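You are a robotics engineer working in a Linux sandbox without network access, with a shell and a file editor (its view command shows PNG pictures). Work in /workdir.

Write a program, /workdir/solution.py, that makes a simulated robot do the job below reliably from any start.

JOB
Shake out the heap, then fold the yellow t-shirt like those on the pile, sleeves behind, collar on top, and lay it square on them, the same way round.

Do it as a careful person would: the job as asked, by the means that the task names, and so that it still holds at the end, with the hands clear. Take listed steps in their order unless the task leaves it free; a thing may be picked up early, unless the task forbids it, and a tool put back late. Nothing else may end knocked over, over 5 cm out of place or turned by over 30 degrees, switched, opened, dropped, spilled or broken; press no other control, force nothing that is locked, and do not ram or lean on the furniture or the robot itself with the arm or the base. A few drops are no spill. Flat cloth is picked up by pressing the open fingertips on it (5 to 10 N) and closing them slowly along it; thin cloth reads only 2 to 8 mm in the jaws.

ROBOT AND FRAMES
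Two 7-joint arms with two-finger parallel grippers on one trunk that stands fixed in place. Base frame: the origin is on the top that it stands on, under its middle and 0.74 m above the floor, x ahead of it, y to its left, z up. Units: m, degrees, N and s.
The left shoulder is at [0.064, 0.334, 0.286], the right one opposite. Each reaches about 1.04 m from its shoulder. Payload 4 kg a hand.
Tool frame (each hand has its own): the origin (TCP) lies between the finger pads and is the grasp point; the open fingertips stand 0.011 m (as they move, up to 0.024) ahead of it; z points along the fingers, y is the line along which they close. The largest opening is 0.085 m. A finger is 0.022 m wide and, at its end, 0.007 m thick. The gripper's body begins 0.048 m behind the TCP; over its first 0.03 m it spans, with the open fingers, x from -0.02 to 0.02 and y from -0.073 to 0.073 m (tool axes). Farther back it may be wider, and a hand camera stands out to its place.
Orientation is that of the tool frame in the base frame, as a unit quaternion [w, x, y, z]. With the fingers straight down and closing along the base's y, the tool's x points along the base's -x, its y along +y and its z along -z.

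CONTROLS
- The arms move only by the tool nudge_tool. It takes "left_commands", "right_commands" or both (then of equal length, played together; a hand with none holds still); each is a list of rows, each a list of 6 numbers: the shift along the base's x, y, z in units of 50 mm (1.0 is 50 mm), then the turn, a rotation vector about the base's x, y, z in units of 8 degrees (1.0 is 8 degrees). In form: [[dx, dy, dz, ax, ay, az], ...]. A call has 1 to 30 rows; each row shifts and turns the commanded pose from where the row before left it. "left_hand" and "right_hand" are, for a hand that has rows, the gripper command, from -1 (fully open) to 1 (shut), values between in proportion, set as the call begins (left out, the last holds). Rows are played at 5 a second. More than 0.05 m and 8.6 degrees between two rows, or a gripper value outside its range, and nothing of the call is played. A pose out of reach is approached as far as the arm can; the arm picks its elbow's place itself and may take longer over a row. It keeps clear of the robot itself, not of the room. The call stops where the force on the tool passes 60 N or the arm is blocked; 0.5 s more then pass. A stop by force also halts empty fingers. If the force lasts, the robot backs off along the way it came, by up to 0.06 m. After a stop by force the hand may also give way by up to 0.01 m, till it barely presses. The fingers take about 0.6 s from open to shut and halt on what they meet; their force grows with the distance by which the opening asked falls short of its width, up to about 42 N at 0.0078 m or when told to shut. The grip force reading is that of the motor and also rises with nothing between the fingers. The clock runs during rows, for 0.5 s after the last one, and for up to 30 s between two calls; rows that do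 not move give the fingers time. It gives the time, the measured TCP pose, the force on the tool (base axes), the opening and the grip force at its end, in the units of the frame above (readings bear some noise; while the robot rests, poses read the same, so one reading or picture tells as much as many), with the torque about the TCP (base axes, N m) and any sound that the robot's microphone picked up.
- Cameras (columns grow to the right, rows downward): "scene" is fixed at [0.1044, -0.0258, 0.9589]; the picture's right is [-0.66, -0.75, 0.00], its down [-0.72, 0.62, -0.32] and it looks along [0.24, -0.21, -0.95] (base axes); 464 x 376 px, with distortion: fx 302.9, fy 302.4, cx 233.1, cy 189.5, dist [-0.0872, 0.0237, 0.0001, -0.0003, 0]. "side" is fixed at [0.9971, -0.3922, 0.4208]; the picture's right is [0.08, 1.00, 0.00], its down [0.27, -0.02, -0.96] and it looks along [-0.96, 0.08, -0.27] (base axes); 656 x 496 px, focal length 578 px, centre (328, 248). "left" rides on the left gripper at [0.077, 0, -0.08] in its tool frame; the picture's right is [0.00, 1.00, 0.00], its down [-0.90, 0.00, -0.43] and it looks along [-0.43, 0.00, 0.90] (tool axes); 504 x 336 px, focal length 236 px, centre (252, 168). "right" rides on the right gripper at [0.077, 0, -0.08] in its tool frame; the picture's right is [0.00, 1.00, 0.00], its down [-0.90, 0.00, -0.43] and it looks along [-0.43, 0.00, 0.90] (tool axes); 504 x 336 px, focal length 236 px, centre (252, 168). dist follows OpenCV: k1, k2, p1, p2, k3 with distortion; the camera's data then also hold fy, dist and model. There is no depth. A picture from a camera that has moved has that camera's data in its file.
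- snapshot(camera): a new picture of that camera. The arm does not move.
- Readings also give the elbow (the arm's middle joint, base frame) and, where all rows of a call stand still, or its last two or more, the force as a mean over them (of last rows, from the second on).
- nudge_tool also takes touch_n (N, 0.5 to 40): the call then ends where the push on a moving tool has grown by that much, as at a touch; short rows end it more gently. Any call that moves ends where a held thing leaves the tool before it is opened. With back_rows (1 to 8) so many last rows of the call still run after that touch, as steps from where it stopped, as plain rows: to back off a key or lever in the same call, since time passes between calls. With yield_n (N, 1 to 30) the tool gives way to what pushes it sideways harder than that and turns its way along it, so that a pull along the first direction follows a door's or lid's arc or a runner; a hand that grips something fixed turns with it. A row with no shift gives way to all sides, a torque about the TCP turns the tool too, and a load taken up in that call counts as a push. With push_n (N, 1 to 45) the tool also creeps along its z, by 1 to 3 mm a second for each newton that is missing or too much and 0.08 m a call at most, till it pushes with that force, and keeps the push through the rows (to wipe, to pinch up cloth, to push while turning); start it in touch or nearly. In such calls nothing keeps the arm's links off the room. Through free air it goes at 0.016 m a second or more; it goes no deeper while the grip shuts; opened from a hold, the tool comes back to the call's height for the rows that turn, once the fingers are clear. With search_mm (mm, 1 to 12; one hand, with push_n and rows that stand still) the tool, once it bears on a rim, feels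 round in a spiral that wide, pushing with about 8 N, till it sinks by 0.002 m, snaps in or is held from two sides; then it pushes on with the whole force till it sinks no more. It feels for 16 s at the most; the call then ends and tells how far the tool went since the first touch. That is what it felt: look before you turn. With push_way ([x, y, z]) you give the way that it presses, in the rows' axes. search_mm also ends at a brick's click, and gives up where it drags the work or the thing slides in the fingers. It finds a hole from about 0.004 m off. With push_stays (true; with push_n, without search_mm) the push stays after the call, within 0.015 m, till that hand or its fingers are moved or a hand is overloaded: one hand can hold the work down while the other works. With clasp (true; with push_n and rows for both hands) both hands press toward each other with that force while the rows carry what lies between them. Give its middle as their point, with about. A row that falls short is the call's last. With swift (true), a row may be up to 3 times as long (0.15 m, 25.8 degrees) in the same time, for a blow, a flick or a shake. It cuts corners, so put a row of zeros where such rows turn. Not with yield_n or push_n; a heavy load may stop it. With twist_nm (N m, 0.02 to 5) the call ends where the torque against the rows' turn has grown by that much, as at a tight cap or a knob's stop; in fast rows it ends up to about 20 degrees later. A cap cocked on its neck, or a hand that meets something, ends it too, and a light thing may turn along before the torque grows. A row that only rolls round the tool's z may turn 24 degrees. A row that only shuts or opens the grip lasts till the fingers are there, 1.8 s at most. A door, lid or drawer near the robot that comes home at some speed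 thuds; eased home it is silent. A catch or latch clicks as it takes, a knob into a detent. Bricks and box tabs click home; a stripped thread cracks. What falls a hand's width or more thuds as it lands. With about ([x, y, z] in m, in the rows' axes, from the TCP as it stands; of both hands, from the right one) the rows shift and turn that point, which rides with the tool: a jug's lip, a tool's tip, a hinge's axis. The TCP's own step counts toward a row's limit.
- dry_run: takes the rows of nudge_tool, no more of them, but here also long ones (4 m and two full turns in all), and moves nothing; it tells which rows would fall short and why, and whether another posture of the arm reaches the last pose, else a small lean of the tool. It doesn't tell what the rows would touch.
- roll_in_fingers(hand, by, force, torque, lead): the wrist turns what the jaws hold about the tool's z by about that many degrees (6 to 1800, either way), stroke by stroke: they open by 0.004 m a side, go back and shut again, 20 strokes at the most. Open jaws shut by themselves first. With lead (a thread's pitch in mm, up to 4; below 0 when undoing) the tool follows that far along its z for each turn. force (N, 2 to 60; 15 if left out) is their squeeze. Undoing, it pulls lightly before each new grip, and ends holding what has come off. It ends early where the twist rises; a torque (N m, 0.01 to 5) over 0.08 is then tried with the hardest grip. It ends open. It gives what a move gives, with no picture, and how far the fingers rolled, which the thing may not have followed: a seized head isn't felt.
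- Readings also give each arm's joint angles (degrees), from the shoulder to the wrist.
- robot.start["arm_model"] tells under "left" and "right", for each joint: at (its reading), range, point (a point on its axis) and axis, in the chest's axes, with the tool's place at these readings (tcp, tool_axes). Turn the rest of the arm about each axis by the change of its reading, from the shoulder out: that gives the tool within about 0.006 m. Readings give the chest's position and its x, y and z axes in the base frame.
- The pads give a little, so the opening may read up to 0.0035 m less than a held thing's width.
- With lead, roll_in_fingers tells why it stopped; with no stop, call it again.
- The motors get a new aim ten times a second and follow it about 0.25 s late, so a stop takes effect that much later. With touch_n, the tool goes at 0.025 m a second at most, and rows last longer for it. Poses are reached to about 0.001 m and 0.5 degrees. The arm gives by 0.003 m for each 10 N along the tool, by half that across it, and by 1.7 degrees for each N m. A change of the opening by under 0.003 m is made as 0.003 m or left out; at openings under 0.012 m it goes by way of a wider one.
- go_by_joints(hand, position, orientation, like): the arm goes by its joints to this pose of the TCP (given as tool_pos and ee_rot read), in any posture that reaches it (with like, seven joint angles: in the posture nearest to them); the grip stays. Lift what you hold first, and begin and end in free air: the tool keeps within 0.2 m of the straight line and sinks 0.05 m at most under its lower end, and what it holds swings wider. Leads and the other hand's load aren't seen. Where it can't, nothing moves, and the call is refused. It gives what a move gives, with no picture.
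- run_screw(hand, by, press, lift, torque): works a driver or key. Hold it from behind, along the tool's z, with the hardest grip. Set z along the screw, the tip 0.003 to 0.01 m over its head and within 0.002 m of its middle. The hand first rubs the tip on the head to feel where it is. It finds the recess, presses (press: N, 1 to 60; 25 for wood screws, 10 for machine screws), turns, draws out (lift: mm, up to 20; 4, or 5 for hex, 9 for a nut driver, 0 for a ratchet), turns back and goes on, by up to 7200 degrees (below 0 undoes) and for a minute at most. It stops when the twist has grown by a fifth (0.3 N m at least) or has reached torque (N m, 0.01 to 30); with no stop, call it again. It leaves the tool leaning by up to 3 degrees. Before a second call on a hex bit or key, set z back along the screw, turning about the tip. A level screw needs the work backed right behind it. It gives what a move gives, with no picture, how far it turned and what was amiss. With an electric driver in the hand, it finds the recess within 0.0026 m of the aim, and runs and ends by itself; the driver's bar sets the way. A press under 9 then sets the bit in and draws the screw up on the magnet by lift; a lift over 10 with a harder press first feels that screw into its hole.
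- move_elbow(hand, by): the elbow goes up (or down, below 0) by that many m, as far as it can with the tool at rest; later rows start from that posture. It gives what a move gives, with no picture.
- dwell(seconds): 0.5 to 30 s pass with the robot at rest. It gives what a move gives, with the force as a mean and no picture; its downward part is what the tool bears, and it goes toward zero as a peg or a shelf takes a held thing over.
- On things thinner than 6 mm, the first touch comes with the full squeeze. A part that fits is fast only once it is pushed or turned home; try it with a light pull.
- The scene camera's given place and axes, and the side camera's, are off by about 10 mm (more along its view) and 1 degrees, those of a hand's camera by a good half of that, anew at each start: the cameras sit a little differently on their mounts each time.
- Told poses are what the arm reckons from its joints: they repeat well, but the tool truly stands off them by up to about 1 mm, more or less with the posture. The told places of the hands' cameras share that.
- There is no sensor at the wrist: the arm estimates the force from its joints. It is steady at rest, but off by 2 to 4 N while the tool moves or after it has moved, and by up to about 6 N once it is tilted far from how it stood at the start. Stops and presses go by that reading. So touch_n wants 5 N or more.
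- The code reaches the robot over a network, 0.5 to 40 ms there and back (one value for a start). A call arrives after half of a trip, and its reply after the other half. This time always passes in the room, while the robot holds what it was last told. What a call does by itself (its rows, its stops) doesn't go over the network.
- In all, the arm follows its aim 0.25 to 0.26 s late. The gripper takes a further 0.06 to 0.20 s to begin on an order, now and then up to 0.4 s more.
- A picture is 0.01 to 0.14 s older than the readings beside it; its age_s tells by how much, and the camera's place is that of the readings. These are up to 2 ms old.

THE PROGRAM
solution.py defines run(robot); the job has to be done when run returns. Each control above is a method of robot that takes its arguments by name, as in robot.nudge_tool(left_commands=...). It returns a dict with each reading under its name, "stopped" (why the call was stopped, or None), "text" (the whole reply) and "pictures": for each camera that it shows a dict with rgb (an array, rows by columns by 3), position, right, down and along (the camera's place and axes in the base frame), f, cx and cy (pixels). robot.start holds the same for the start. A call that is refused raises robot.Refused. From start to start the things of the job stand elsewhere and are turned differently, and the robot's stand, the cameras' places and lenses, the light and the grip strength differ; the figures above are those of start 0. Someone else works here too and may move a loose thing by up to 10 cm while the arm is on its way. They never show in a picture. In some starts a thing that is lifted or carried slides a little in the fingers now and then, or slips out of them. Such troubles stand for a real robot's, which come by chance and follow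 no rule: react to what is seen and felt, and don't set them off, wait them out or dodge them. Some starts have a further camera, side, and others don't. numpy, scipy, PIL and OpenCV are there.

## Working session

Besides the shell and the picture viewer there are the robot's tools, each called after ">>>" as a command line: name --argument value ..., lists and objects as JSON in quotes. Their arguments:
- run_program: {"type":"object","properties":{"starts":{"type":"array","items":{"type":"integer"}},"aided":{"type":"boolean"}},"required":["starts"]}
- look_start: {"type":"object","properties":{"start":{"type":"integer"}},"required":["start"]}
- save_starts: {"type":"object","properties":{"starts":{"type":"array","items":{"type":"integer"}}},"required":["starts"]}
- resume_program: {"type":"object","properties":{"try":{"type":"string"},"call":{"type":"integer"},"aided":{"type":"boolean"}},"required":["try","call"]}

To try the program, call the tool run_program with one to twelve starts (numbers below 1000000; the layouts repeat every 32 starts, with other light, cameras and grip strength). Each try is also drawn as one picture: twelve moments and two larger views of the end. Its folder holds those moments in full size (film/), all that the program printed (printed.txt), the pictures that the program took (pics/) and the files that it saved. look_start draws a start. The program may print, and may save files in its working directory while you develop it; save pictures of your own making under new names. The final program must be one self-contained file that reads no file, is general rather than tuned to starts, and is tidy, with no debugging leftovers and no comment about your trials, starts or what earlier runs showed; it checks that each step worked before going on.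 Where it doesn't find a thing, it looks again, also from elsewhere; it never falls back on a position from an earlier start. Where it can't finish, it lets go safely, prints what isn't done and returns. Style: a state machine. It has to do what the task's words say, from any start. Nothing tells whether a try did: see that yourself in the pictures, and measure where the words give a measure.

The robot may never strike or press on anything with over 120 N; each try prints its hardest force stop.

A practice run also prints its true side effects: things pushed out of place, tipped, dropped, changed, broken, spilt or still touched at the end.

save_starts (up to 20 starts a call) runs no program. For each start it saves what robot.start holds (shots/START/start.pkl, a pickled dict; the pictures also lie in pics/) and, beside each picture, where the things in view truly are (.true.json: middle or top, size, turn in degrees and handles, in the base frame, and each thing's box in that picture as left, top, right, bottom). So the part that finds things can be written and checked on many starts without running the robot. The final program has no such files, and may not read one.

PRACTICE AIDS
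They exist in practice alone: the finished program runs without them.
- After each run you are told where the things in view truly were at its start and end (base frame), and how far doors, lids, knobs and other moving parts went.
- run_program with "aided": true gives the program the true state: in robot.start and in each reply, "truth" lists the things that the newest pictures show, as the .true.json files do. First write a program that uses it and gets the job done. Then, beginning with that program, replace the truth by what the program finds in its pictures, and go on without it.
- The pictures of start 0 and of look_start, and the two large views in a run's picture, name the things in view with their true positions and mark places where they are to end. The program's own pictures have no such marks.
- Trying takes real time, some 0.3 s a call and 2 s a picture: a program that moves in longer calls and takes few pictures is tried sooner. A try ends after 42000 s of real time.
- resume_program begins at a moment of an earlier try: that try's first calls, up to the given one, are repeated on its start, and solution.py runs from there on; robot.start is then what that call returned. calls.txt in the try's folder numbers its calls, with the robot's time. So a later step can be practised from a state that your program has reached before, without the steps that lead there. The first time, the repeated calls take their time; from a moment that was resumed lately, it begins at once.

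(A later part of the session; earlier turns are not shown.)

```bash
cd /workdir; cat dev/show.py; cat dev/montage.py; cat dev/ort.py; cat dev/tl.py
```

```text
import sys,glob; sys.path.insert(0,'/workdir/dev')
from montage import *
# usage: show.py out cols scale run:idx,idx ...
out,cols,scale=sys.argv[1],int(sys.argv[2]),float(sys.argv[3]); ims=[];lab=[]
for a in sys.argv[4:]:
    run,_,sel=a.partition(':'); L=loadlog(run)
    if sel and sel[0] in '-0123456789': idx=[int(i) for i in sel.split(',')]
    else: idx=[i for i,l in enumerate(L) if not sel or any(x in l[0]+' '+l[1] for x in sel.split(','))]
    for i in idx:
        im=L[i][2]['rgb']; ims.append(cv2.resize(im,None,fx=504/im.shape[1],fy=504/im.shape[1],interpolation=cv2.INTER_AREA)); lab.append(f'{run[-2:]} {i} {L[i][0]}')
Image.fromarray(mont(ims,cols,scale,lab)).save(f'/workdir/view/{out}.png')
import sys, pickle, numpy as np, cv2
from PIL import Image
def mont(ims, cols, scale=1.0, labels=None):
    h=max(i.shape[0] for i in ims); w=max(i.shape[1] for i in ims)
    rows=(len(ims)+cols-1)//cols
    M=np.zeros((rows*h,cols*w,3),np.uint8)
    for k,i in enumerate(ims):
        i=np.ascontiguousarray(i).copy()
        if labels: cv2.putText(i,str(labels[k]),(5,20),0,0.6,(255,0,0),2)
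        M[k//cols*h:k//cols*h+i.shape[0],k%cols*w:k%cols*w+i.shape[1]]=i
    if scale!=1: M=cv2.resize(M,None,fx=scale,fy=scale,interpolation=cv2.INTER_AREA if scale<1 else cv2.INTER_CUBIC)
    return M
def loadlog(run):
    import os
    d = run if run.startswith('/') else f'/workdir/runs/{run}'
    if os.path.exists(d + '/log.pkl'): return pickle.load(open(d + '/log.pkl', 'rb'))
    f = open(d + '/log.pk', 'rb'); L = []
    while True:
        try: e = pickle.load(f)
        except Exception: break
        e[2]['rgb'] = cv2.imdecode(e[2]['rgb'], 1); L.append(e)
    return L
import sys,pickle,numpy as np,cv2
sys.path.insert(0,'/workdir/dev')
from montage import *
# ort.py cols ppm x0 x1 y0 y1 run:idx,...
cols,ppm=int(sys.argv[1]),float(sys.argv[2]); x0,x1,y0,y1=map(float,sys.argv[3:7]); ims=[];lab=[]
for a in sys.argv[7:]:
    run,_,sel=a.partition(':'); L=loadlog(run)
    idx=[int(i) for i in sel.split(',')] if sel[0] in '-0123456789' else [i for i,l in enumerate(L) if l[1] in('left','right') and l[0] in sel.split(',')]
    for i in idx:
        pic=L[i][2]; y,x=np.meshgrid(np.arange(y1,y0,-1/ppm),np.arange(x1,x0,-1/ppm))
        z=0.045 if L[i][0] in('end','pile') else 0.008
        d=np.stack([x,y,np.full_like(x,z)],-1)-pic['position']; w=np.maximum(d@pic['along'],1e-3)
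        im=cv2.remap(pic['rgb'],(pic['cx']+pic['f']*(d@pic['right'])/w).astype(np.float32),(pic['cy']+pic['f']*(d@pic['down'])/w).astype(np.float32),cv2.INTER_CUBIC)
        px=lambda p:(int((y1-p[1])*ppm),int((x1-p[0])*ppm))
        for gx in np.arange(-0.2,0.8,0.05):
            for gy in np.arange(-0.7,0.7,0.05): cv2.circle(im,px((gx,gy)),2 if round(gx*20)%2==0 and round(gy*20)%2==0 else 1,(0,0,255),-1)
        for t in L[i][3] or []:
            if 'own_corners' in t:
                for p in t['own_corners']+[t['neck']]: cv2.circle(im,px(p),4,(255,0,0),1)
        ims.append(im); lab.append(f'{run[-3:]} {i} {L[i][0]}')
Image.fromarray(mont(ims,cols,1,lab)).save('/workdir/view/a.png')
import sys,pickle; sys.path.insert(0,'/workdir/dev')
from final import *
P=pickle.load(open('/workdir/dev/piles_all.pkl','rb'))
def gap(pile,f):
    o=np.array([HEM,ARMPIT,(0.225,0.283),(0.262,0.375),SHOULDER_SEAM]); d=np.concatenate([np.linspace(a,b,20) for a,b in zip(o,o[1:])])
    q=np.abs(pile.uv(f.xy(d)))-[0.1075,0.122]
    return np.where((q<0).all(1),q.max(1),np.linalg.norm(np.maximum(q,0),axis=1)).min()
for k in sorted(P,key=lambda k:P[k][1]):
    x,y,h=P[k]; pile=Frame((x,y),h)
    print(k,P[k],' '.join('%6.3f'%gap(pile,Frame((x0,y0),hd)) for x0,y0,hd in [(0.1,-0.115,0),(0.105,-0.115,-3),(0.11,-0.115,-6),(0.125,-0.12,-9),(0.12,-0.13,0)]))
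```

```bash
cd /workdir; python3 dev/show.py a 3 1.2 010_start9:81,90,99,111,112,123
```

```text
(no output)
```

View /workdir/view/a.png

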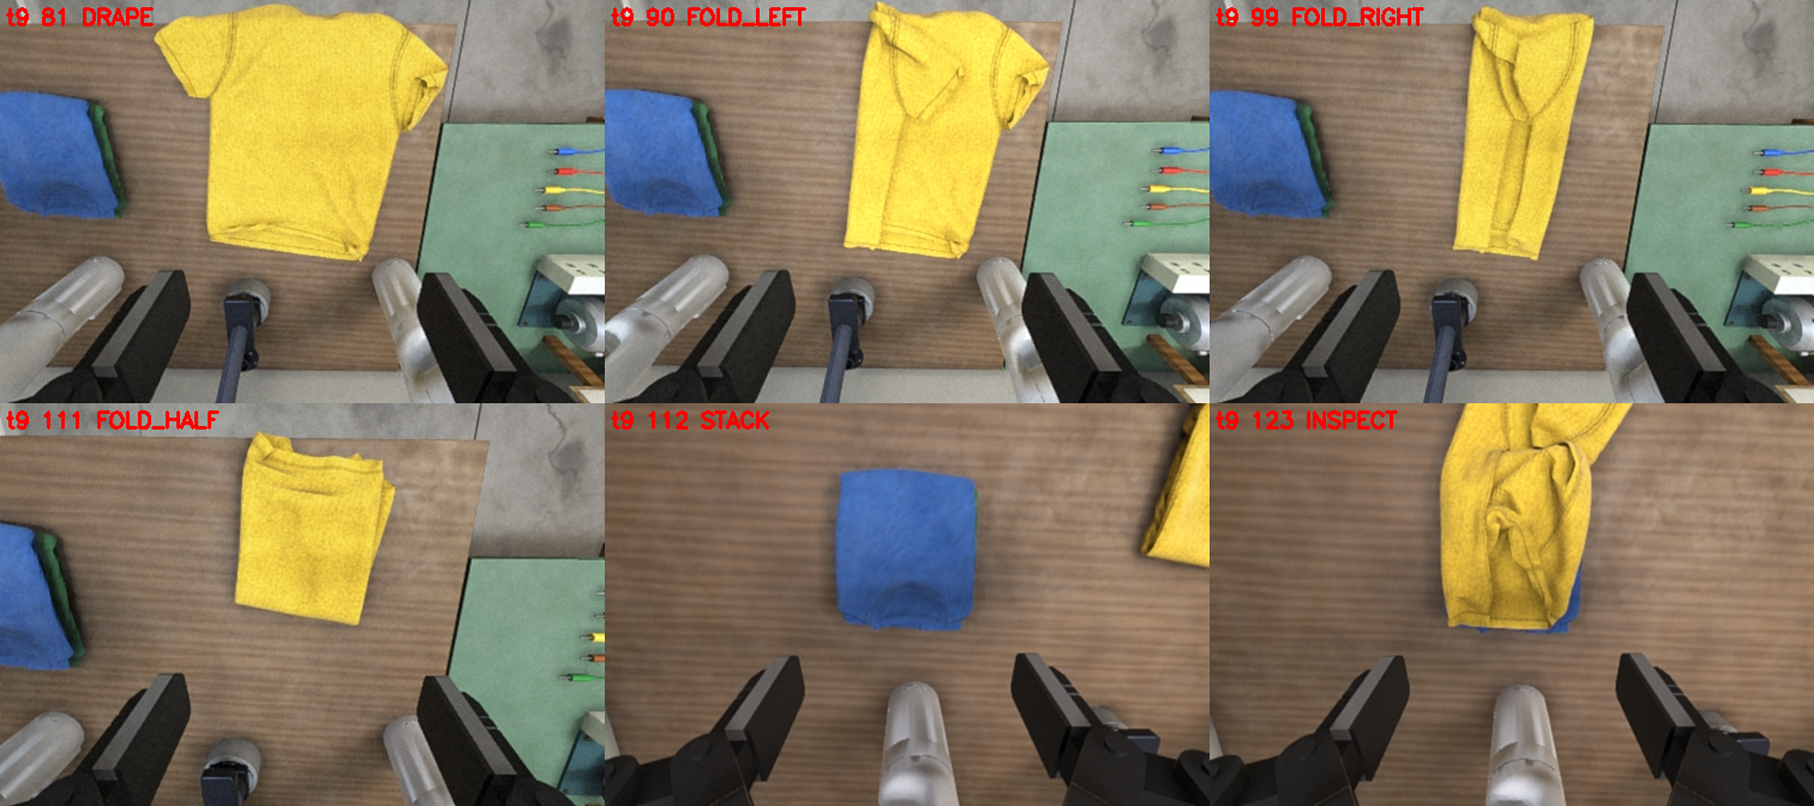

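```bash
cd /workdir; python3 dev/tl.py; sed -n 323,447p runs/010_start9/log.txt | cut -c1-220
```

```text
1 (0.373, 0.204, -6.0) -0.044 -0.028 -0.009  0.016 -0.029
11 (0.296, 0.205, 7.0) -0.012  0.007  0.029  0.036  0.007
15 (0.302, 0.21, 3.0) -0.014  0.004  0.025  0.048  0.003
19 (0.307, 0.212, -10.0) -0.023 -0.008  0.009  0.041 -0.007
12 (0.391, 0.222, 7.0) -0.023 -0.001  0.022  0.051 -0.005
18 (0.378, 0.231, 9.0) -0.009  0.013  0.036  0.067  0.009
22 (0.395, 0.256, 6.0)  0.009  0.031  0.053  0.082  0.026
4 (0.359, 0.261, -12.0) -0.006  0.016  0.038  0.067  0.013
2 (0.344, 0.289, -18.0)  0.020  0.042  0.064  0.092  0.041
0 (0.375, 0.314, 0.0)  0.059  0.079  0.101  0.132  0.074
3 (0.37, 0.315, 3.0)  0.066  0.087  0.108  0.139  0.082
5 (0.366, 0.319, -3.0)  0.059  0.079  0.103  0.134  0.074
10 (0.29, 0.334, 29.0)  0.122  0.128  0.133  0.140  0.137
9 (0.329, 0.34, -2.0)  0.086  0.111  0.135  0.164  0.107
20 (0.276, 0.348, 10.0)  0.130  0.154  0.166  0.170  0.152
STATE TAKE_HEM t 120.1 face_up False span 0.45382355980426403 grabs 4
121 TAKE_HEM nudge 1 left_hand=0.29 t 121.7 real 4140 stop None
      l [0.216, 0.077, 0.059] [-90, -22, -20] 0.0304 [-0.1, 1.6, -2.6] [4, 35, -31, 130, -23, 29, 80] e [0.3, 0.32, 0.63]
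      r [0.38, -0.131, 0.445] [0, 5, 0] 0.0851 [0.2, -0.2, 0.1] [17, 7, -21, 70, 6, 99, -36] e [0.11, -0.32, 0.7]
122 snap side w idx 67
      truth [[0.551, -0.293, 0.006], [0.519, 0.062, 0.01], [0.207, 0.133, 0.005], [0.225, -0.383, 0.021]] [0.312, -0.125, 0.006] 0.72 0.029
   > corner (array([0.527, 0.061]), 'near', array([0.531, 0.058]), 49)
   > corner (array([ 0.556, -0.299]), 'near', array([ 0.555, -0.291]), -41)
123 TAKE_HEM nudge 7 left_hand=0.11 right_hand=0.11 t 124.0 real 4157 stop None
      l [0.519, 0.051, 0.079] [-41, 0, 0] 0.0384 [-1.0, 1.9, -1.8] [24, 43, -13, 83, 11, 55, 2] e [0.33, 0.22, 0.59]
      r [0.532, -0.29, 0.079] [49, 0, 0] 0.0376 [-0.1, -0.3, -0.5] [-6, 37, -17, 97, 14, 48, 32] e [0.31, -0.36, 0.62]
124 snap side w idx 68
      truth [[0.551, -0.293, 0.006], [0.519, 0.062, 0.01], [0.207, 0.133, 0.005], [0.225, -0.383, 0.021]] [0.312, -0.125, 0.006] 0.72 0.029
125 snap left  idx 69
      truth [[0.551, -0.293, 0.006], [0.519, 0.062, 0.01], [0.207, 0.133, 0.005], [0.225, -0.383, 0.021]] [0.312, -0.125, 0.006] 0.72 0.029
      pile [0.329, 0.34, 0.031] -2.0
126 snap right  idx 70
      truth [[0.551, -0.293, 0.006], [0.519, 0.062, 0.01], [0.207, 0.133, 0.005], [0.225, -0.383, 0.021]] [0.312, -0.125, 0.006] 0.72 0.029
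   > corner (array([0.519, 0.06 ]), 'near', array([0.527, 0.061]), 49)
   > corner (array([ 0.55 , -0.292]), 'near', array([ 0.556, -0.299]), -41)
127 TAKE_HEM nudge 3  t 126.1 real 4189 stop None
      l [0.511, 0.05, 0.003] [-41, 0, 0] 0.0384 [-1.9, -0.2, 0.6] [25, 49, -11, 88, 12, 44, 0] e [0.35, 0.2, 0.56]
      r [0.532, -0.282, 0.004] [49, 0, 0] 0.0376 [0.7, 1.3, 0.4] [-3, 44, -14, 100, 17, 37, 29] e [0.35, -0.35, 0.59]
128 snap side w idx 71
      truth [[0.551, -0.293, 0.003], [0.518, 0.062, 0.01], [0.207, 0.133, 0.005], [0.225, -0.383, 0.021]] [0.312, -0.125, 0.006] 0.72 0.029
129 TAKE_HEM nudge 3 push_n=7 t 127.2 real 4219 stop None
      l [0.512, 0.038, 0.0] [-41, 0, 0] 0.0387 [-1.5, 1.1, 3.2] [26, 50, -11, 87, 12, 44, -1] e [0.35, 0.19, 0.56]
      r [0.532, -0.272, 0.0] [49, 0, 0] 0.0384 [0.7, -2.0, 6.8] [-2, 45, -14, 100, 17, 37, 28] e [0.36, -0.35, 0.58]
130 snap side w idx 72
      truth [[0.552, -0.282, 0.001], [0.521, 0.049, 0.012], [0.207, 0.133, 0.005], [0.227, -0.384, 0.02]] [0.312, -0.125, 0.006] 0.71 0.028
131 TAKE_HEM nudge 1 push_n=7 left_hand=1 right_hand=1 t 132.7 real 4379 stop None
      l [0.512, 0.035, 0.002] [-41, 1, 0] 0.0032 [-2.3, -0.8, 7.0] [27, 50, -11, 87, 12, 44, -1] e [0.35, 0.19, 0.56]
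      r [0.532, -0.269, 0.002] [49, 0, 0] 0.0032 [0.1, 0.3, 6.8] [-2, 45, -14, 100, 16, 37, 28] e [0.36, -0.35, 0.59]
132 snap side w idx 73
      truth [[0.537, -0.268, 0.001], [0.515, 0.034, 0.013], [0.207, 0.133, 0.005], [0.238, -0.381, 0.018]] [0.321, -0.123, 0.006] 0.71 0.028
133 TAKE_HEM nudge 8  t 135.0 real 4446 stop None
      l [0.515, 0.014, 0.496] [-96, 35, -3] 0.0032 [-1.1, 1.4, -1.5] [33, 14, -22, 63, 31, 80, 43] e [0.15, 0.28, 0.69]
      r [0.483, -0.293, 0.497] [84, 35, -4] 0.0029 [3.5, -1.2, -1.8] [-19, -10, -25, 86, 3, 68, 77] e [-0.01, -0.31, 0.7]
134 snap side w idx 74
      truth [[0.488, -0.287, 0.495], [0.509, 0.01, 0.505], [0.527, 0.082, 0.119], [0.484, -0.338, 0.134]] [0.482, -0.131, 0.049] 0.15 0.514
135 TAKE_HEM nudge 4  t 137.3 real 4498 stop None
      l [0.515, 0.015, 0.495] [-96, 35, -3] 0.0032 [0.7, 0.4, -1.0] [33, 14, -22, 63, 31, 80, 43] e [0.15, 0.28, 0.69]
      r [0.484, -0.293, 0.496] [84, 35, -4] 0.0029 [2.2, -1.6, -0.3] [-20, -10, -25, 86, 3, 68, 77] e [-0.01, -0.31, 0.7]
136 snap side w idx 75
      truth [[0.488, -0.287, 0.494], [0.509, 0.011, 0.504], [0.539, 0.052, 0.112], [0.512, -0.323, 0.129]] [0.503, -0.133, 0.045] 0.12 0.513
STATE DRAPE t 137.3 face_up False span 0.306 grabs 4
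137 DRAPE nudge 16  t 141.3 real 4602 stop None
      l [0.176, 0.051, 0.018] [-141, -33, 4] 0.0032 [-4.2, 1.4, -0.2] [17, 55, -43, 111, 14, 50, 76] e [0.39, 0.24, 0.53]
      r [0.144, -0.248, 0.018] [129, -32, 3] 0.0029 [-0.3, 1.2, 1.0] [-13, 46, -37, 139, 21, 34, 87] e [0.35, -0.41, 0.58]
138 snap side w idx 76
      truth [[0.14, -0.24, 0.016], [0.178, 0.046, 0.029], [0.541, 0.115, 0.008], [0.471, -0.343, 0.019]] [0.574, -0.158, -0.034] 0.9 0.039
139 DRAPE nudge 1 left_hand=0.44 right_hand=0.44 t 143.1 real 4644 stop None
      l [0.175, 0.05, 0.019] [-141, -33, 4] 0.0243 [-4.8, 1.5, -0.5] [17, 55, -44, 111, 14, 50, 76] e [0.39, 0.24, 0.53]
      r [0.144, -0.248, 0.018] [129, -32, 3] 0.0237 [-0.6, 1.3, 0.7] [-13, 46, -37, 139, 21, 34, 87] e [0.35, -0.41, 0.58]
140 snap side w idx 77
      truth [[0.146, -0.225, 0.011], [0.158, 0.057, 0.015], [0.541, 0.115, 0.008], [0.471, -0.343, 0.019]] [0.574, -0.158, -0.034] 0.93 0.024
141 DRAPE nudge 4  t 144.5 real 4673 stop None
      l [0.148, 0.083, 0.1] [-141, -36, 3] 0.0243 [-2.8, 3.4, -1.7] [9, 45, -52, 115, 7, 57, 78] e [0.35, 0.29, 0.59]
      r [0.111, -0.273, 0.1] [129, -36, 4] 0.0237 [-3.0, 2.4, -0.9] [-29, 33, -50, 140, 11, 51, 97] e [0.26, -0.45, 0.64]
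142 snap side w idx 78
      truth [[0.113, -0.245, 0.014], [0.152, 0.064, 0.007], [0.541, 0.115, 0.008], [0.471, -0.343, 0.019]] [0.574, -0.158, -0.034] 0.94 0.027
143 DRAPE nudge 9 left_hand=-1 right_hand=-1 t 150.0 real 4695 stop None
      l [0.312, 0.341, 0.337] [0, 11, 0] 0.0851 [-0.2, -0.4, 0.1] [-38, -19, -21, 111, -10, 76, 19] e [-0.05, 0.25, 0.68]
      r [0.381, -0.13, 0.445] [0, 5, 0] 0.0851 [0.1, -0.5, -0.7] [45, 6, 13, 70, 1, 99, -32] e [0.1, -0.3, 0.7]
144 snap side w idx 79
      truth [[0.113, -0.245, 0.014], [0.152, 0.064, 0.007], [0.541, 0.115, 0.008], [0.471, -0.343, 0.019]] [0.574, -0.158, -0.034] 0.94 0.027
145 snap left  idx 80
      truth [[0.113, -0.245, 0.014], [0.152, 0.064, 0.007], [0.541, 0.115, 0.008], [0.471, -0.343, 0.019]] [0.574, -0.158, -0.034] 0.94 0.027
      pile [0.329, 0.34, 0.031] -2.0
   > rectangle ('[0.331, 0.343] 0.0', array([0.198, 0.226]))
146 snap right  idx 81
      truth [[0.113, -0.245, 0.014], [0.152, 0.064, 0.007], [0.541, 0.115, 0.008], [0.471, -0.343, 0.019]] [0.574, -0.158, -0.034] 0.94 0.027
   > body_frame ('[0.129, -0.091] -9.2', [(-175, 172), (-179, 178), (-178, 176), (-177, 176), (-176, 176), (-176, 178), (-210, 243), (-226, 277), (-211, 191)], 'print', 0)
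   > cuff [0.267 0.356]
   > cuff [0.227 0.383]
STATE FOLD_LEFT t 150.0 face_up False span 0.306 grabs 4
   > body_frame ('[0.129, -0.091] -9.2', [(-175, 172), (-179, 178), (-178, 176), (-177, 176), (-176, 176), (-176, 178), (-210, 243), (-226, 277), (-211, 191)], 'print', 0)
   > cuff [0.267 0.356]
147 FOLD_LEFT nudge 7 left_hand=0.15 right_hand=0.15 t 153.6 real 4706 stop None
      l [0.184, 0.076, 0.069] [-9, -15, 2] 0.0355 [-2.2, 0.8, -1.3] [17, 36, -48, 123, 21, 43, -69] e [0.29, 0.27, 0.63]
      r [0.522, 0.112, 0.071] [-9, 0, 0] 0.036 [0.5, -1.2, 1.8] [49, 56, 12, 56, -11, 69, -46] e [0.3, -0.07, 0.52]
148 snap side w idx 82
      truth [[0.113, -0.245, 0.014], [0.152, 0.064, 0.007], [0.541, 0.115, 0.008], [0.471, -0.343, 0.019]] [0.574, -0.158, -0.034] 0.94 0.027
149 FOLD_LEFT nudge 2  t 155.3 real 4733 stop None
      l [0.184, 0.076, 0.006] [-9, -15, 2] 0.0355 [-0.2, 1.6, -0.3] [24, 43, -39, 126, 28, 32, -73] e [0.32, 0.22, 0.6]
      r [0.522, 0.112, 0.003] [-9, 0, 0] 0.0355 [0.8, 0.6, 0.6] [49, 61, 12, 59, -12, 61, -46] e [0.31, -0.06, 0.49]
150 snap side w idx 83
      truth [[0.113, -0.245, 0.014], [0.152, 0.064, 0.007], [0.542, 0.115, 0.007], [0.471, -0.343, 0.019]] [0.574, -0.158, -0.034] 0.94 0.027
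151 FOLD_LEFT nudge 3 push_n=7 t 156.4 real 4762 stop None
      l [0.184, 0.074, 0.003] [-9, -15, 2] 0.0365 [0.1, 1.7, 6.5] [25, 43, -38, 126, 28, 31, -73] e [0.32, 0.22, 0.59]
      r [0.523, 0.112, 0.001] [-9, 0, 0] 0.0365 [-0.3, -0.7, 7.8] [49, 61, 12, 59, -12, 61, -46] e [0.31, -0.06, 0.49]
152 snap side w idx 84
      truth [[0.113, -0.245, 0.014], [0.152, 0.064, 0.007], [0.542, 0.115, 0.006], [0.471, -0.343, 0.019]] [0.574, -0.158, -0.034] 0.94 0.027
153 FOLD_LEFT nudge 1 push_n=7 left_hand=1 right_hand=1 t 157.6 real 4797 stop None
      l [0.184, 0.073, 0.005] [-9, -15, 2] 0.0019 [-1.0, 0.1, 9.6] [24, 43, -39, 126, 28, 31, -73] e [0.32, 0.22, 0.6]
      r [0.523, 0.113, 0.002] [-9, 0, 0] 0.0029 [-0.3, -3.3, 8.2] [49, 61, 12, 59, -12, 61, -46] e [0.31, -0.06, 0.49]
154 snap side w idx 85
      truth [[0.127, -0.228, 0.017], [0.155, 0.078, 0.012], [0.542, 0.11, 0.01], [0.472, -0.336, 0.018]] [0.575, -0.147, -0.034] 0.94 0.028
155 FOLD_LEFT nudge 10  t 160.3 real 4872 stop None
      l [0.161, -0.058, 0.014] [-9, -9, 37] 0.0019 [-1.2, 1.5, -0.6] [63, 66, -27, 69, 20, 90, -82] e [0.24, -0.01, 0.46]
      r [0.469, -0.204, 0.013] [-9, 6, 35] 0.0029 [1.1, 0.6, 0.4] [-34, 51, -35, 118, -27, 19, 26] e [0.33, -0.52, 0.55]
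156 snap side w idx 86
      truth [[0.121, -0.231, 0.016], [0.138, -0.056, 0.003], [0.488, -0.21, 0.019], [0.472, -0.336, 0.018]] [0.572, -0.144, -0.031] 0.69 0.029
157 FOLD_LEFT nudge 1 left_hand=0.44 right_hand=0.44 t 162.2 real 4922 stop None
      l [0.16, -0.059, 0.015] [-9, -9, 37] 0.024 [-1.0, 2.0, -0.8] [63, 66, -27, 68, 20, 90, -82] e [0.24, -0.01, 0.46]
      r [0.469, -0.203, 0.013] [-9, 5, 35] 0.024 [0.9, 0.5, 0.6] [-34, 51, -35, 118, -27, 19, 26] e [0.33, -0.52, 0.55]
158 snap side w idx 87
      truth [[0.12, -0.232, 0.016], [0.135, -0.055, 0.004], [0.485, -0.214, 0.017], [0.472, -0.336, 0.018]] [0.571, -0.144, -0.031] 0.69 0.029
159 FOLD_LEFT nudge 4  t 164.2 real 4949 stop None
      l [0.158, -0.089, 0.12] [-9, -9, 37] 0.024 [-2.6, 1.4, -0.8] [65, 60, -29, 58, 18, 105, -82] e [0.22, 0.0, 0.5]
      r [0.467, -0.234, 0.12] [-9, 5, 35] 0.024 [0.2, 0.0, 0.2] [-39, 35, -35, 114, -26, 38, 20] e [0.24, -0.48, 0.63]
160 snap side w idx 88
      truth [[0.12, -0.232, 0.016], [0.135, -0.055, 0.004], [0.485, -0.217, 0.012], [0.472, -0.336, 0.018]] [0.571, -0.144, -0.031] 0.69 0.029
161 FOLD_LEFT nudge 7 left_hand=-1 right_hand=-1 t 167.2 real 4959 stop None
      l [0.311, 0.344, 0.336] [0, 11, 0] 0.0851 [-1.8, 0.8, -0.2] [14, -18, 12, 112, 4, 75, -3] e [-0.07, 0.37, 0.69]
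      r [0.38, -0.13, 0.445] [0, 5, 0] 0.0851 [0.7, -1.4, 1.0] [-1, 10, -44, 69, 10, 100, -41] e [0.13, -0.34, 0.7]
162 snap side w idx 89
      truth [[0.12, -0.232, 0.016], [0.135, -0.055, 0.004], [0.485, -0.217, 0.012], [0.472, -0.336, 0.018]] [0.571, -0.144, -0.031] 0.69 0.029
163 FOLD_LEFT joints 0  t 170.2 real 4967 stop None
      l [0.31, 0.343, 0.336] [0, 11, 0] 0.0851 [-1.9, 1.0, -0.5] [14, -18, 12, 112, 4, 75, -3] e [-0.07, 0.37, 0.69]
      r [0.38, -0.13, 0.445] [0, 5, 0] 0.0851 [0.3, -0.6, -1.1] [33, 6, -1, 70, 3, 99, -34] e [0.1, -0.31, 0.7]
164 snap right  idx 90
      truth [[0.12, -0.232, 0.016], [0.135, -0.055, 0.004], [0.485, -0.217, 0.012], [0.472, -0.336, 0.018]] [0.571, -0.144, -0.031] 0.69 0.029
   > body_frame ('[0.122, -0.122] -10.2', [(-127, 136), (-135, 135), (-134, 136), (-135, 136), (-135, 133), (-132, 134), (-161, 138), (-179, 135), (-174, 128), (-56, -56)], 'print', 0)
STATE FOLD_RIGHT t 170.2 face_up False span 0.306 grabs 4
```

```bash
cd /workdir; python3 dev/ort.py 3 900 0.0 0.66 -0.48 0.2 010_start9:81,90,99,111; cat dev/mock.py | head -150
```

```text
"""python3 dev/mock.py PROG SEED INIT [NAME]; INIT: heap | tips | side | file.pkl"""
import sys,pickle,os,time,copy; sys.path.insert(0,'/workdir/dev')
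from kin import *
from render import *
from clear import chain,clearance,samp
from montage import mont,Image
class Refused(Exception): pass
HS=('left','right')
CAMR=np.array([[0,1,0],[-0.9035,0,-0.4286],[-0.4286,0,0.9035]])
def tipz(w): return 0.024-0.013*(w/0.085)**2.4
def obox(p,R,c,h):
    V=np.array([[a,b,d] for a in(-1,1) for b in(-1,1) for d in(-1,1)])*h+c
    return V@R.T+p,np.array([[1,5,7],[1,7,3],[0,1,3],[0,3,2],[4,6,7],[4,7,5],[0,4,5],[0,5,1],[2,3,7],[2,7,6],[0,2,6],[0,6,4]])
class Mock:
    Refused=Refused
    def __init__(s,seed):
        st=pickle.load(open(f'/workdir/shots/{seed%32}/start.pkl','rb')); s.rs=rs=np.random.RandomState(seed)
        s.q={h:np.radians(st[h+'_joint angles']) for h in HS}; s.t=0; s.w={h:0.085 for h in HS}; s.wc=dict(s.w)
        s.c=Cloth((rs.uniform(0.29,0.39),rs.uniform(0.205,0.33),rs.uniform(-15,25)),lgb=float(os.environ.get('LGB',0.02)))
        s.hold={h:None for h in HS}; s.film=[]; s.F=np.zeros((2,3)); s.warn=[]; s.am=st['arm_model']
        e=float(os.environ.get('CAMERR',1)); s.cerr={h:(rs.randn(3)*0.003*e,Rot.from_rotvec(rs.randn(3)*0.33*e,degrees=True).as_matrix()) for h in HS}
        s.view=lookat([1.05,-0.2,0.85],[0.36,-0.07,0.1],f=400); s.sleep=0
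    def fk(s,h): return ARMS[h].fk(s.q[h])[:2]
    def bodies(s,skip=None):
        out=[]
        for h in HS:
            pts,p,R=chain(h,s.q[h]); w=max(s.w[h],0.003); z=tipz(w)
            for sg in(-1,1):
                out.append((obox(p,R,[0,sg*(w/2+0.0035),z-0.019],[0.011,0.0035,0.019]),(50,50,52)))
                for k in range(3): out.append((obox(p,R,[0,sg*(w/2+0.012+0.006*k),z-0.04-0.012*k],[0.014,0.007,0.007]),(40,40,42)))
            if h!=skip:
                out.append((tube(p-0.05*R[:,2],p-0.15*R[:,2],0.04),(40,40,42))); out.append((obox(p,R,[0.077,0,-0.1],[0.012,0.02,0.02]),(40,40,42)))
            for k,(a,b) in enumerate(zip(pts[:4],pts[1:5])):
                if h!=skip or k<3: out.append((tube(a,b,0.044),(215,215,215)))
        return out
    def truth(s):
        x=s.c.x[:,:3].astype(float); r=lambda u,v:x[near(u,v)].round(3).tolist(); px,py,pa=s.c.pile
        return [dict(name='yellow t-shirt',own_corners=[r(-0.175,0),r(0.175,0),r(0.253,0.385),r(-0.253,0.385)],neck=r(0,0.46),lies_open=0,top_z=round(x[:,2].max(),3),centre=x.mean(0).tolist()),
                dict(name='folded blue t-shirt',centre=[px,py,0.031],yaw=pa+90)]
    def read(s,text='',stop=None):
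        r={'time':round(s.t,1),'stopped':stop,'text':text,'pictures':{},'truth':s.truth(),'arm_model':s.am}
        for k,h in enumerate(HS):
            p,R,P,_=ARMS[h].fk(s.q[h]); x,y,z,w=Rot.from_matrix(R).as_quat(); f=s.F[k]*np.array([3,3,1])+s.rs.randn(3)*0.3
            r.update({h+'_tool_pos':list(p),h+'_ee_rot':[w,x,y,z],h+'_joint angles':list(np.degrees(s.q[h])),h+'_opening':round(s.w[h],4),h+'_ft_force':f.round(1).tolist(),h+'_elbow':list(P[3]),h+'_grip_force':0})
        return r
    def capture(s,h):
        p,R=s.fk(h); L=(s.c.x[:,:3]-p)@R; w=s.w[h]; z=tipz(w)
        low=s.c.x[:,2]<0.06; pressed=s.pressed.get(h)
        m=(np.abs(L[:,0])<0.013)&(np.abs(L[:,1])<w/2+0.005)&(L[:,2]>-0.03)&(L[:,2]<z+(0.02 if pressed else 0.002))&(s.c.att<0)
        if not m.any(): return
        L0=L[m]; L1=L0.copy(); y=L0[:,1]; mid=(y.max()+y.min())/2; half=(y.max()-y.min())/2
        L1[:,1]=np.sign(y-mid)*0.001
        if pressed: L1[:,2]=0.022-(half-np.abs(y-mid))+np.minimum(L0[:,2]-L0[:,2].max(),0)
        s.hold[h]=[np.where(m)[0],L0,L1,w,min(0.01,0.0015+0.0003*m.sum())]; s.c.att[m]=HS.index(h); s.c.ap[m]=s.c.x[m]
    def run(s,goal,T,speed=0.14):
        n=int(round(T*100)); a={h:s.fk(h) for h in HS}
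        for h,(p,R) in goal.items(): s.q[h]=ARMS[h].step(s.q[h],p,R,iters=6)
        b={h:s.fk(h) for h in HS}; rv={h:Rot.from_matrix(b[h][1]@a[h][1].T).as_rotvec() for h in HS}; F=0
        for i in range(n):
            for h in HS:
                H=s.hold[h]; lo=H[4] if H else 0; to=max(s.wc[h],lo); s.w[h]+=np.clip(to-s.w[h],-speed*0.01,0.0014)
                if H and s.wc[h]>0.012 and s.w[h]>lo+0.006: s.c.att[H[0]]=-1; s.hold[h]=H=None
                if H:
                    t=(i+1)/n; ang=np.linalg.norm(rv[h]); R=rodr(rv[h]/max(ang,1e-9),ang*t)@a[h][1]; p=a[h][0]+(b[h][0]-a[h][0])*t
                    s.sm[h]=(p,R) if h not in s.sm else (s.sm[h][0]*0.88+0.12*p,s.sm[h][1]*0.88+0.12*R); p,R=s.sm[h]
                    f=np.clip((H[3]-s.w[h])/max(H[3]-lo,1e-6),0,1) if s.wc[h]<=0.012 else 1
                    X=(H[1]+(H[2]-H[1])*f)@R.T+p; X[:,2]=np.maximum(X[:,2],0.001); s.c.av[H[0],:3]=(X-s.c.ap[H[0],:3])/20; s.sleep=0
                else: s.sm.pop(h,None)
            if s.sleep<60: F=s.c.tick(); s.sleep=s.sleep+1 if np.abs(s.c.v).mean()<0.004 else 0; s.F=s.F*0.8+0.2*F
        s.t+=T
        d=clearance(s.q['left'],s.q['right'])
        if d[0]<0.11: s.txt.add('ARMS %.2f %s %s'%d)
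        for h in HS:
            pts,p,R=chain(h,s.q[h]); S=np.r_[samp(pts[2:]),[p+R@[0.085,0,-0.09]]]
            if np.hypot(S[:,0],S[:,1]).min()<0.09: s.txt.add('POLE '+h)
            lo=S[S[:,2]<0.35]
            if len(lo) and np.linalg.norm(lo[:,:2]-pts[0][:2],axis=1).min()<0.11: s.txt.add('OWNBASE '+h)
            if p[2]+R[2,2]*tipz(s.w[h])<s.ground(p)-0.004: s.txt.add('GROUND '+h)
    sm={}
    def ground(s,p):
        px,py,pa=s.c.pile; d=Rot.from_euler('z',-pa,degrees=True).apply([p[0]-px,p[1]-py,0])
        return 0.041 if abs(d[0])<0.125 and abs(d[1])<0.11 else 0 if p[0]<0.56 else -1
    def nudge_tool(s,**k):
        s.txt=set(); s.pressed={}; s.sm=dict(s.sm); rows={h:np.array(k[h+'_commands'],float) for h in HS if k.get(h+'_commands') is not None}
        n={len(v) for v in rows.values()}; assert len(n)==1; n=n.pop(); assert 1<=n<=30
        m=3 if k.get('swift') else 1; goal={h:s.fk(h) for h in rows}; closing=False
        assert not(k.get('swift') and 'push_n' in k)
        for h,v in rows.items():
            if np.linalg.norm(v[:,:3],axis=1).max()>m or np.linalg.norm(v[:,3:],axis=1).max()*8>8.6*m: raise Refused('row too long')
            if 'push_n' in k:
                p,R=goal[h]; d=(p[2]-max(s.ground(p),0)-0.003)/-R[2,2]-tipz(s.w[h])
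                if d<0.02 and s.ground(p)>=0: goal[h]=(p+R[:,2]*d,R); s.pressed[h]=True
        if 'push_n' in k: s.run(goal,0.1)
        for h in rows:
            if k.get(h+'_hand') is not None:
                g=k[h+'_hand']; assert -1<=g<=1; s.wc[h]=0.085*(1-g)/2
                if s.wc[h]<0.01 and not s.hold[h] and s.w[h]>0.012: s.capture(h); closing=True
        worst=0
        for i in range(n):
            for h,v in rows.items(): p,R=goal[h]; goal[h]=(p+v[i,:3]*0.05,Rot.from_rotvec(v[i,3:]*8,degrees=True).as_matrix()@R)
            s.run(goal,0.2,0.06)
            for h in rows:
                x,Q=s.fk(h); e=np.linalg.norm(x-goal[h][0])+0.3*Rot.from_matrix(goal[h][1]@Q.T).magnitude()
                if e>0.004: s.txt.add('SHORT %s %.2f'%(h,e))
            if os.environ.get('FILM') and i%int(os.environ['FILM'])==1: s.frame()
        if closing: s.run({},1.2,0.06)
        s.run({},0.5); s.frame(); w={t[:6]:t for t in sorted(s.txt,key=lambda t:(t[:4]!='ARMS')*t or str(1-float(t[5:9])))}; s.warn+=[(round(s.t,1),t) for t in w.values()]
        return s.read('\n'.join(w.values()))
    def dwell(s,seconds):
        s.txt=set(); s.run({},seconds); return s.read()
    def go_by_joints(s,hand,position,orientation,like=None):
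        s.txt=set(); w,x,y,z=orientation; R=Rot.from_quat([x,y,z,w]).as_matrix()
        s.q[hand]=ARMS[hand].step(np.radians(like) if like is not None else s.q[hand],np.array(position),R,iters=40); s.run({},2.0); return s.read()
    def move_elbow(s,hand,by):
        s.txt=set(); p,R=s.fk(hand); A=ARMS[hand]; q=s.q[hand]; z0=A.fk(q)[2][3][2]
        for i in range(150):
            x,Q,P,ax=A.fk(q); n=np.linalg.svd(np.r_[np.cross(ax,x-P).T,ax.T])[2][-1]
            c=[A.step(q+0.03*g*n,p,R) for g in(-1,1)]; z=[A.fk(k)[2][3][2]*np.sign(by) for k in c]
            if max(z)<=P[3][2]*np.sign(by)+1e-5 or abs(P[3][2]-z0)>=abs(by): break
            q=c[int(np.argmax(z))]
        s.q[hand]=q; s.run({},1.0); return s.read('\n'.join(s.txt))
    def frame(s): s.film.append((s.t,cv2.imencode('.jpg',render(s.c,s.view,s.bodies()))[1]))
    def snapshot(s,camera):
        r=s.read()
        if camera in HS:
            p,R=s.fk(camera); dp,dR=s.cerr[camera]
            mk=lambda o,Q:dict(position=p+R@o,right=R@Q[0],down=R@Q[1],along=R@Q[2],f=235.8,cx=252,cy=168)
            pic=mk(np.array([0.077,0,-0.08]),CAMR); pic['rgb']=render(s.c,mk(np.array([0.077,0,-0.08])+dp,CAMR@dR),s.bodies(camera))
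        else:
            pic=lookat([0.1,-0.02,0.96],[0.33,-0.1,0],(1,0,0),300) if camera=='scene' else lookat([1,-0.39,0.42],[0,-0.31,0.14],f=440); pic['rgb']=render(s.c,pic,s.bodies())
        r['pictures']={camera:pic}; return r
    def place(s,h,pose,far=1):
        if not far: s.q[h]=ARMS[h].step(s.q[h],np.array(pose[:3]),orient(*pose[3:]).as_matrix(),iters=10); return
        p0,R0_=s.fk(h); R=orient(*pose[3:]).as_matrix(); rv=Rot.from_matrix(R@R0_.T).as_rotvec()
        d=p0[:2]-[0.06,0.33 if h=='left' else -0.33]; yaw=np.degrees(np.arctan2(d[1],d[0])+s.q[h][6]*(1 if h=='right' else -1))
        for t in np.linspace(0,1,30): s.q[h]=ARMS[h].step(s.q[h],p0+(np.array(pose[:3])-p0)*t,orient(yaw+(pose[3]-yaw)*t,pose[4]*t,pose[5]*t).as_matrix())
    def init(s,kind):
        c=s.c; s.txt=set(); s.pressed={}; rs=s.rs; s.sm={}
        if kind=='heap':
            R=Rot.random(random_state=rs); c.x[:,:3]=R.apply(np.c_[UV-[0,0.24],SIDE*TH/2])*0.9+[0.31,-0.15,0.36]
            k=rs.randint(c.N); c.att[k]=0; c.ap[k]=c.x[k]; c.av[k,:3]=([0.31,-0.15,0.62]-c.x[k,:3])/1000
            for i in range(150):
                if i==50: c.av[:]=0
                c.tick()
            c.av[k,:3]=np.array([0,0,-0.5])/3000
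            for i in range(150): c.tick()
            c.att[:]=-1
            for i in range(60): c.tick()
            return
        if kind=='tips': pl,pr=[0.55,0.13,0.45,-21,30,-1],[0.55,-0.358,0.449,20,30,1]; ul,ur=np.array([0.245,0.38]),np.array([-0.245,0.38])
```

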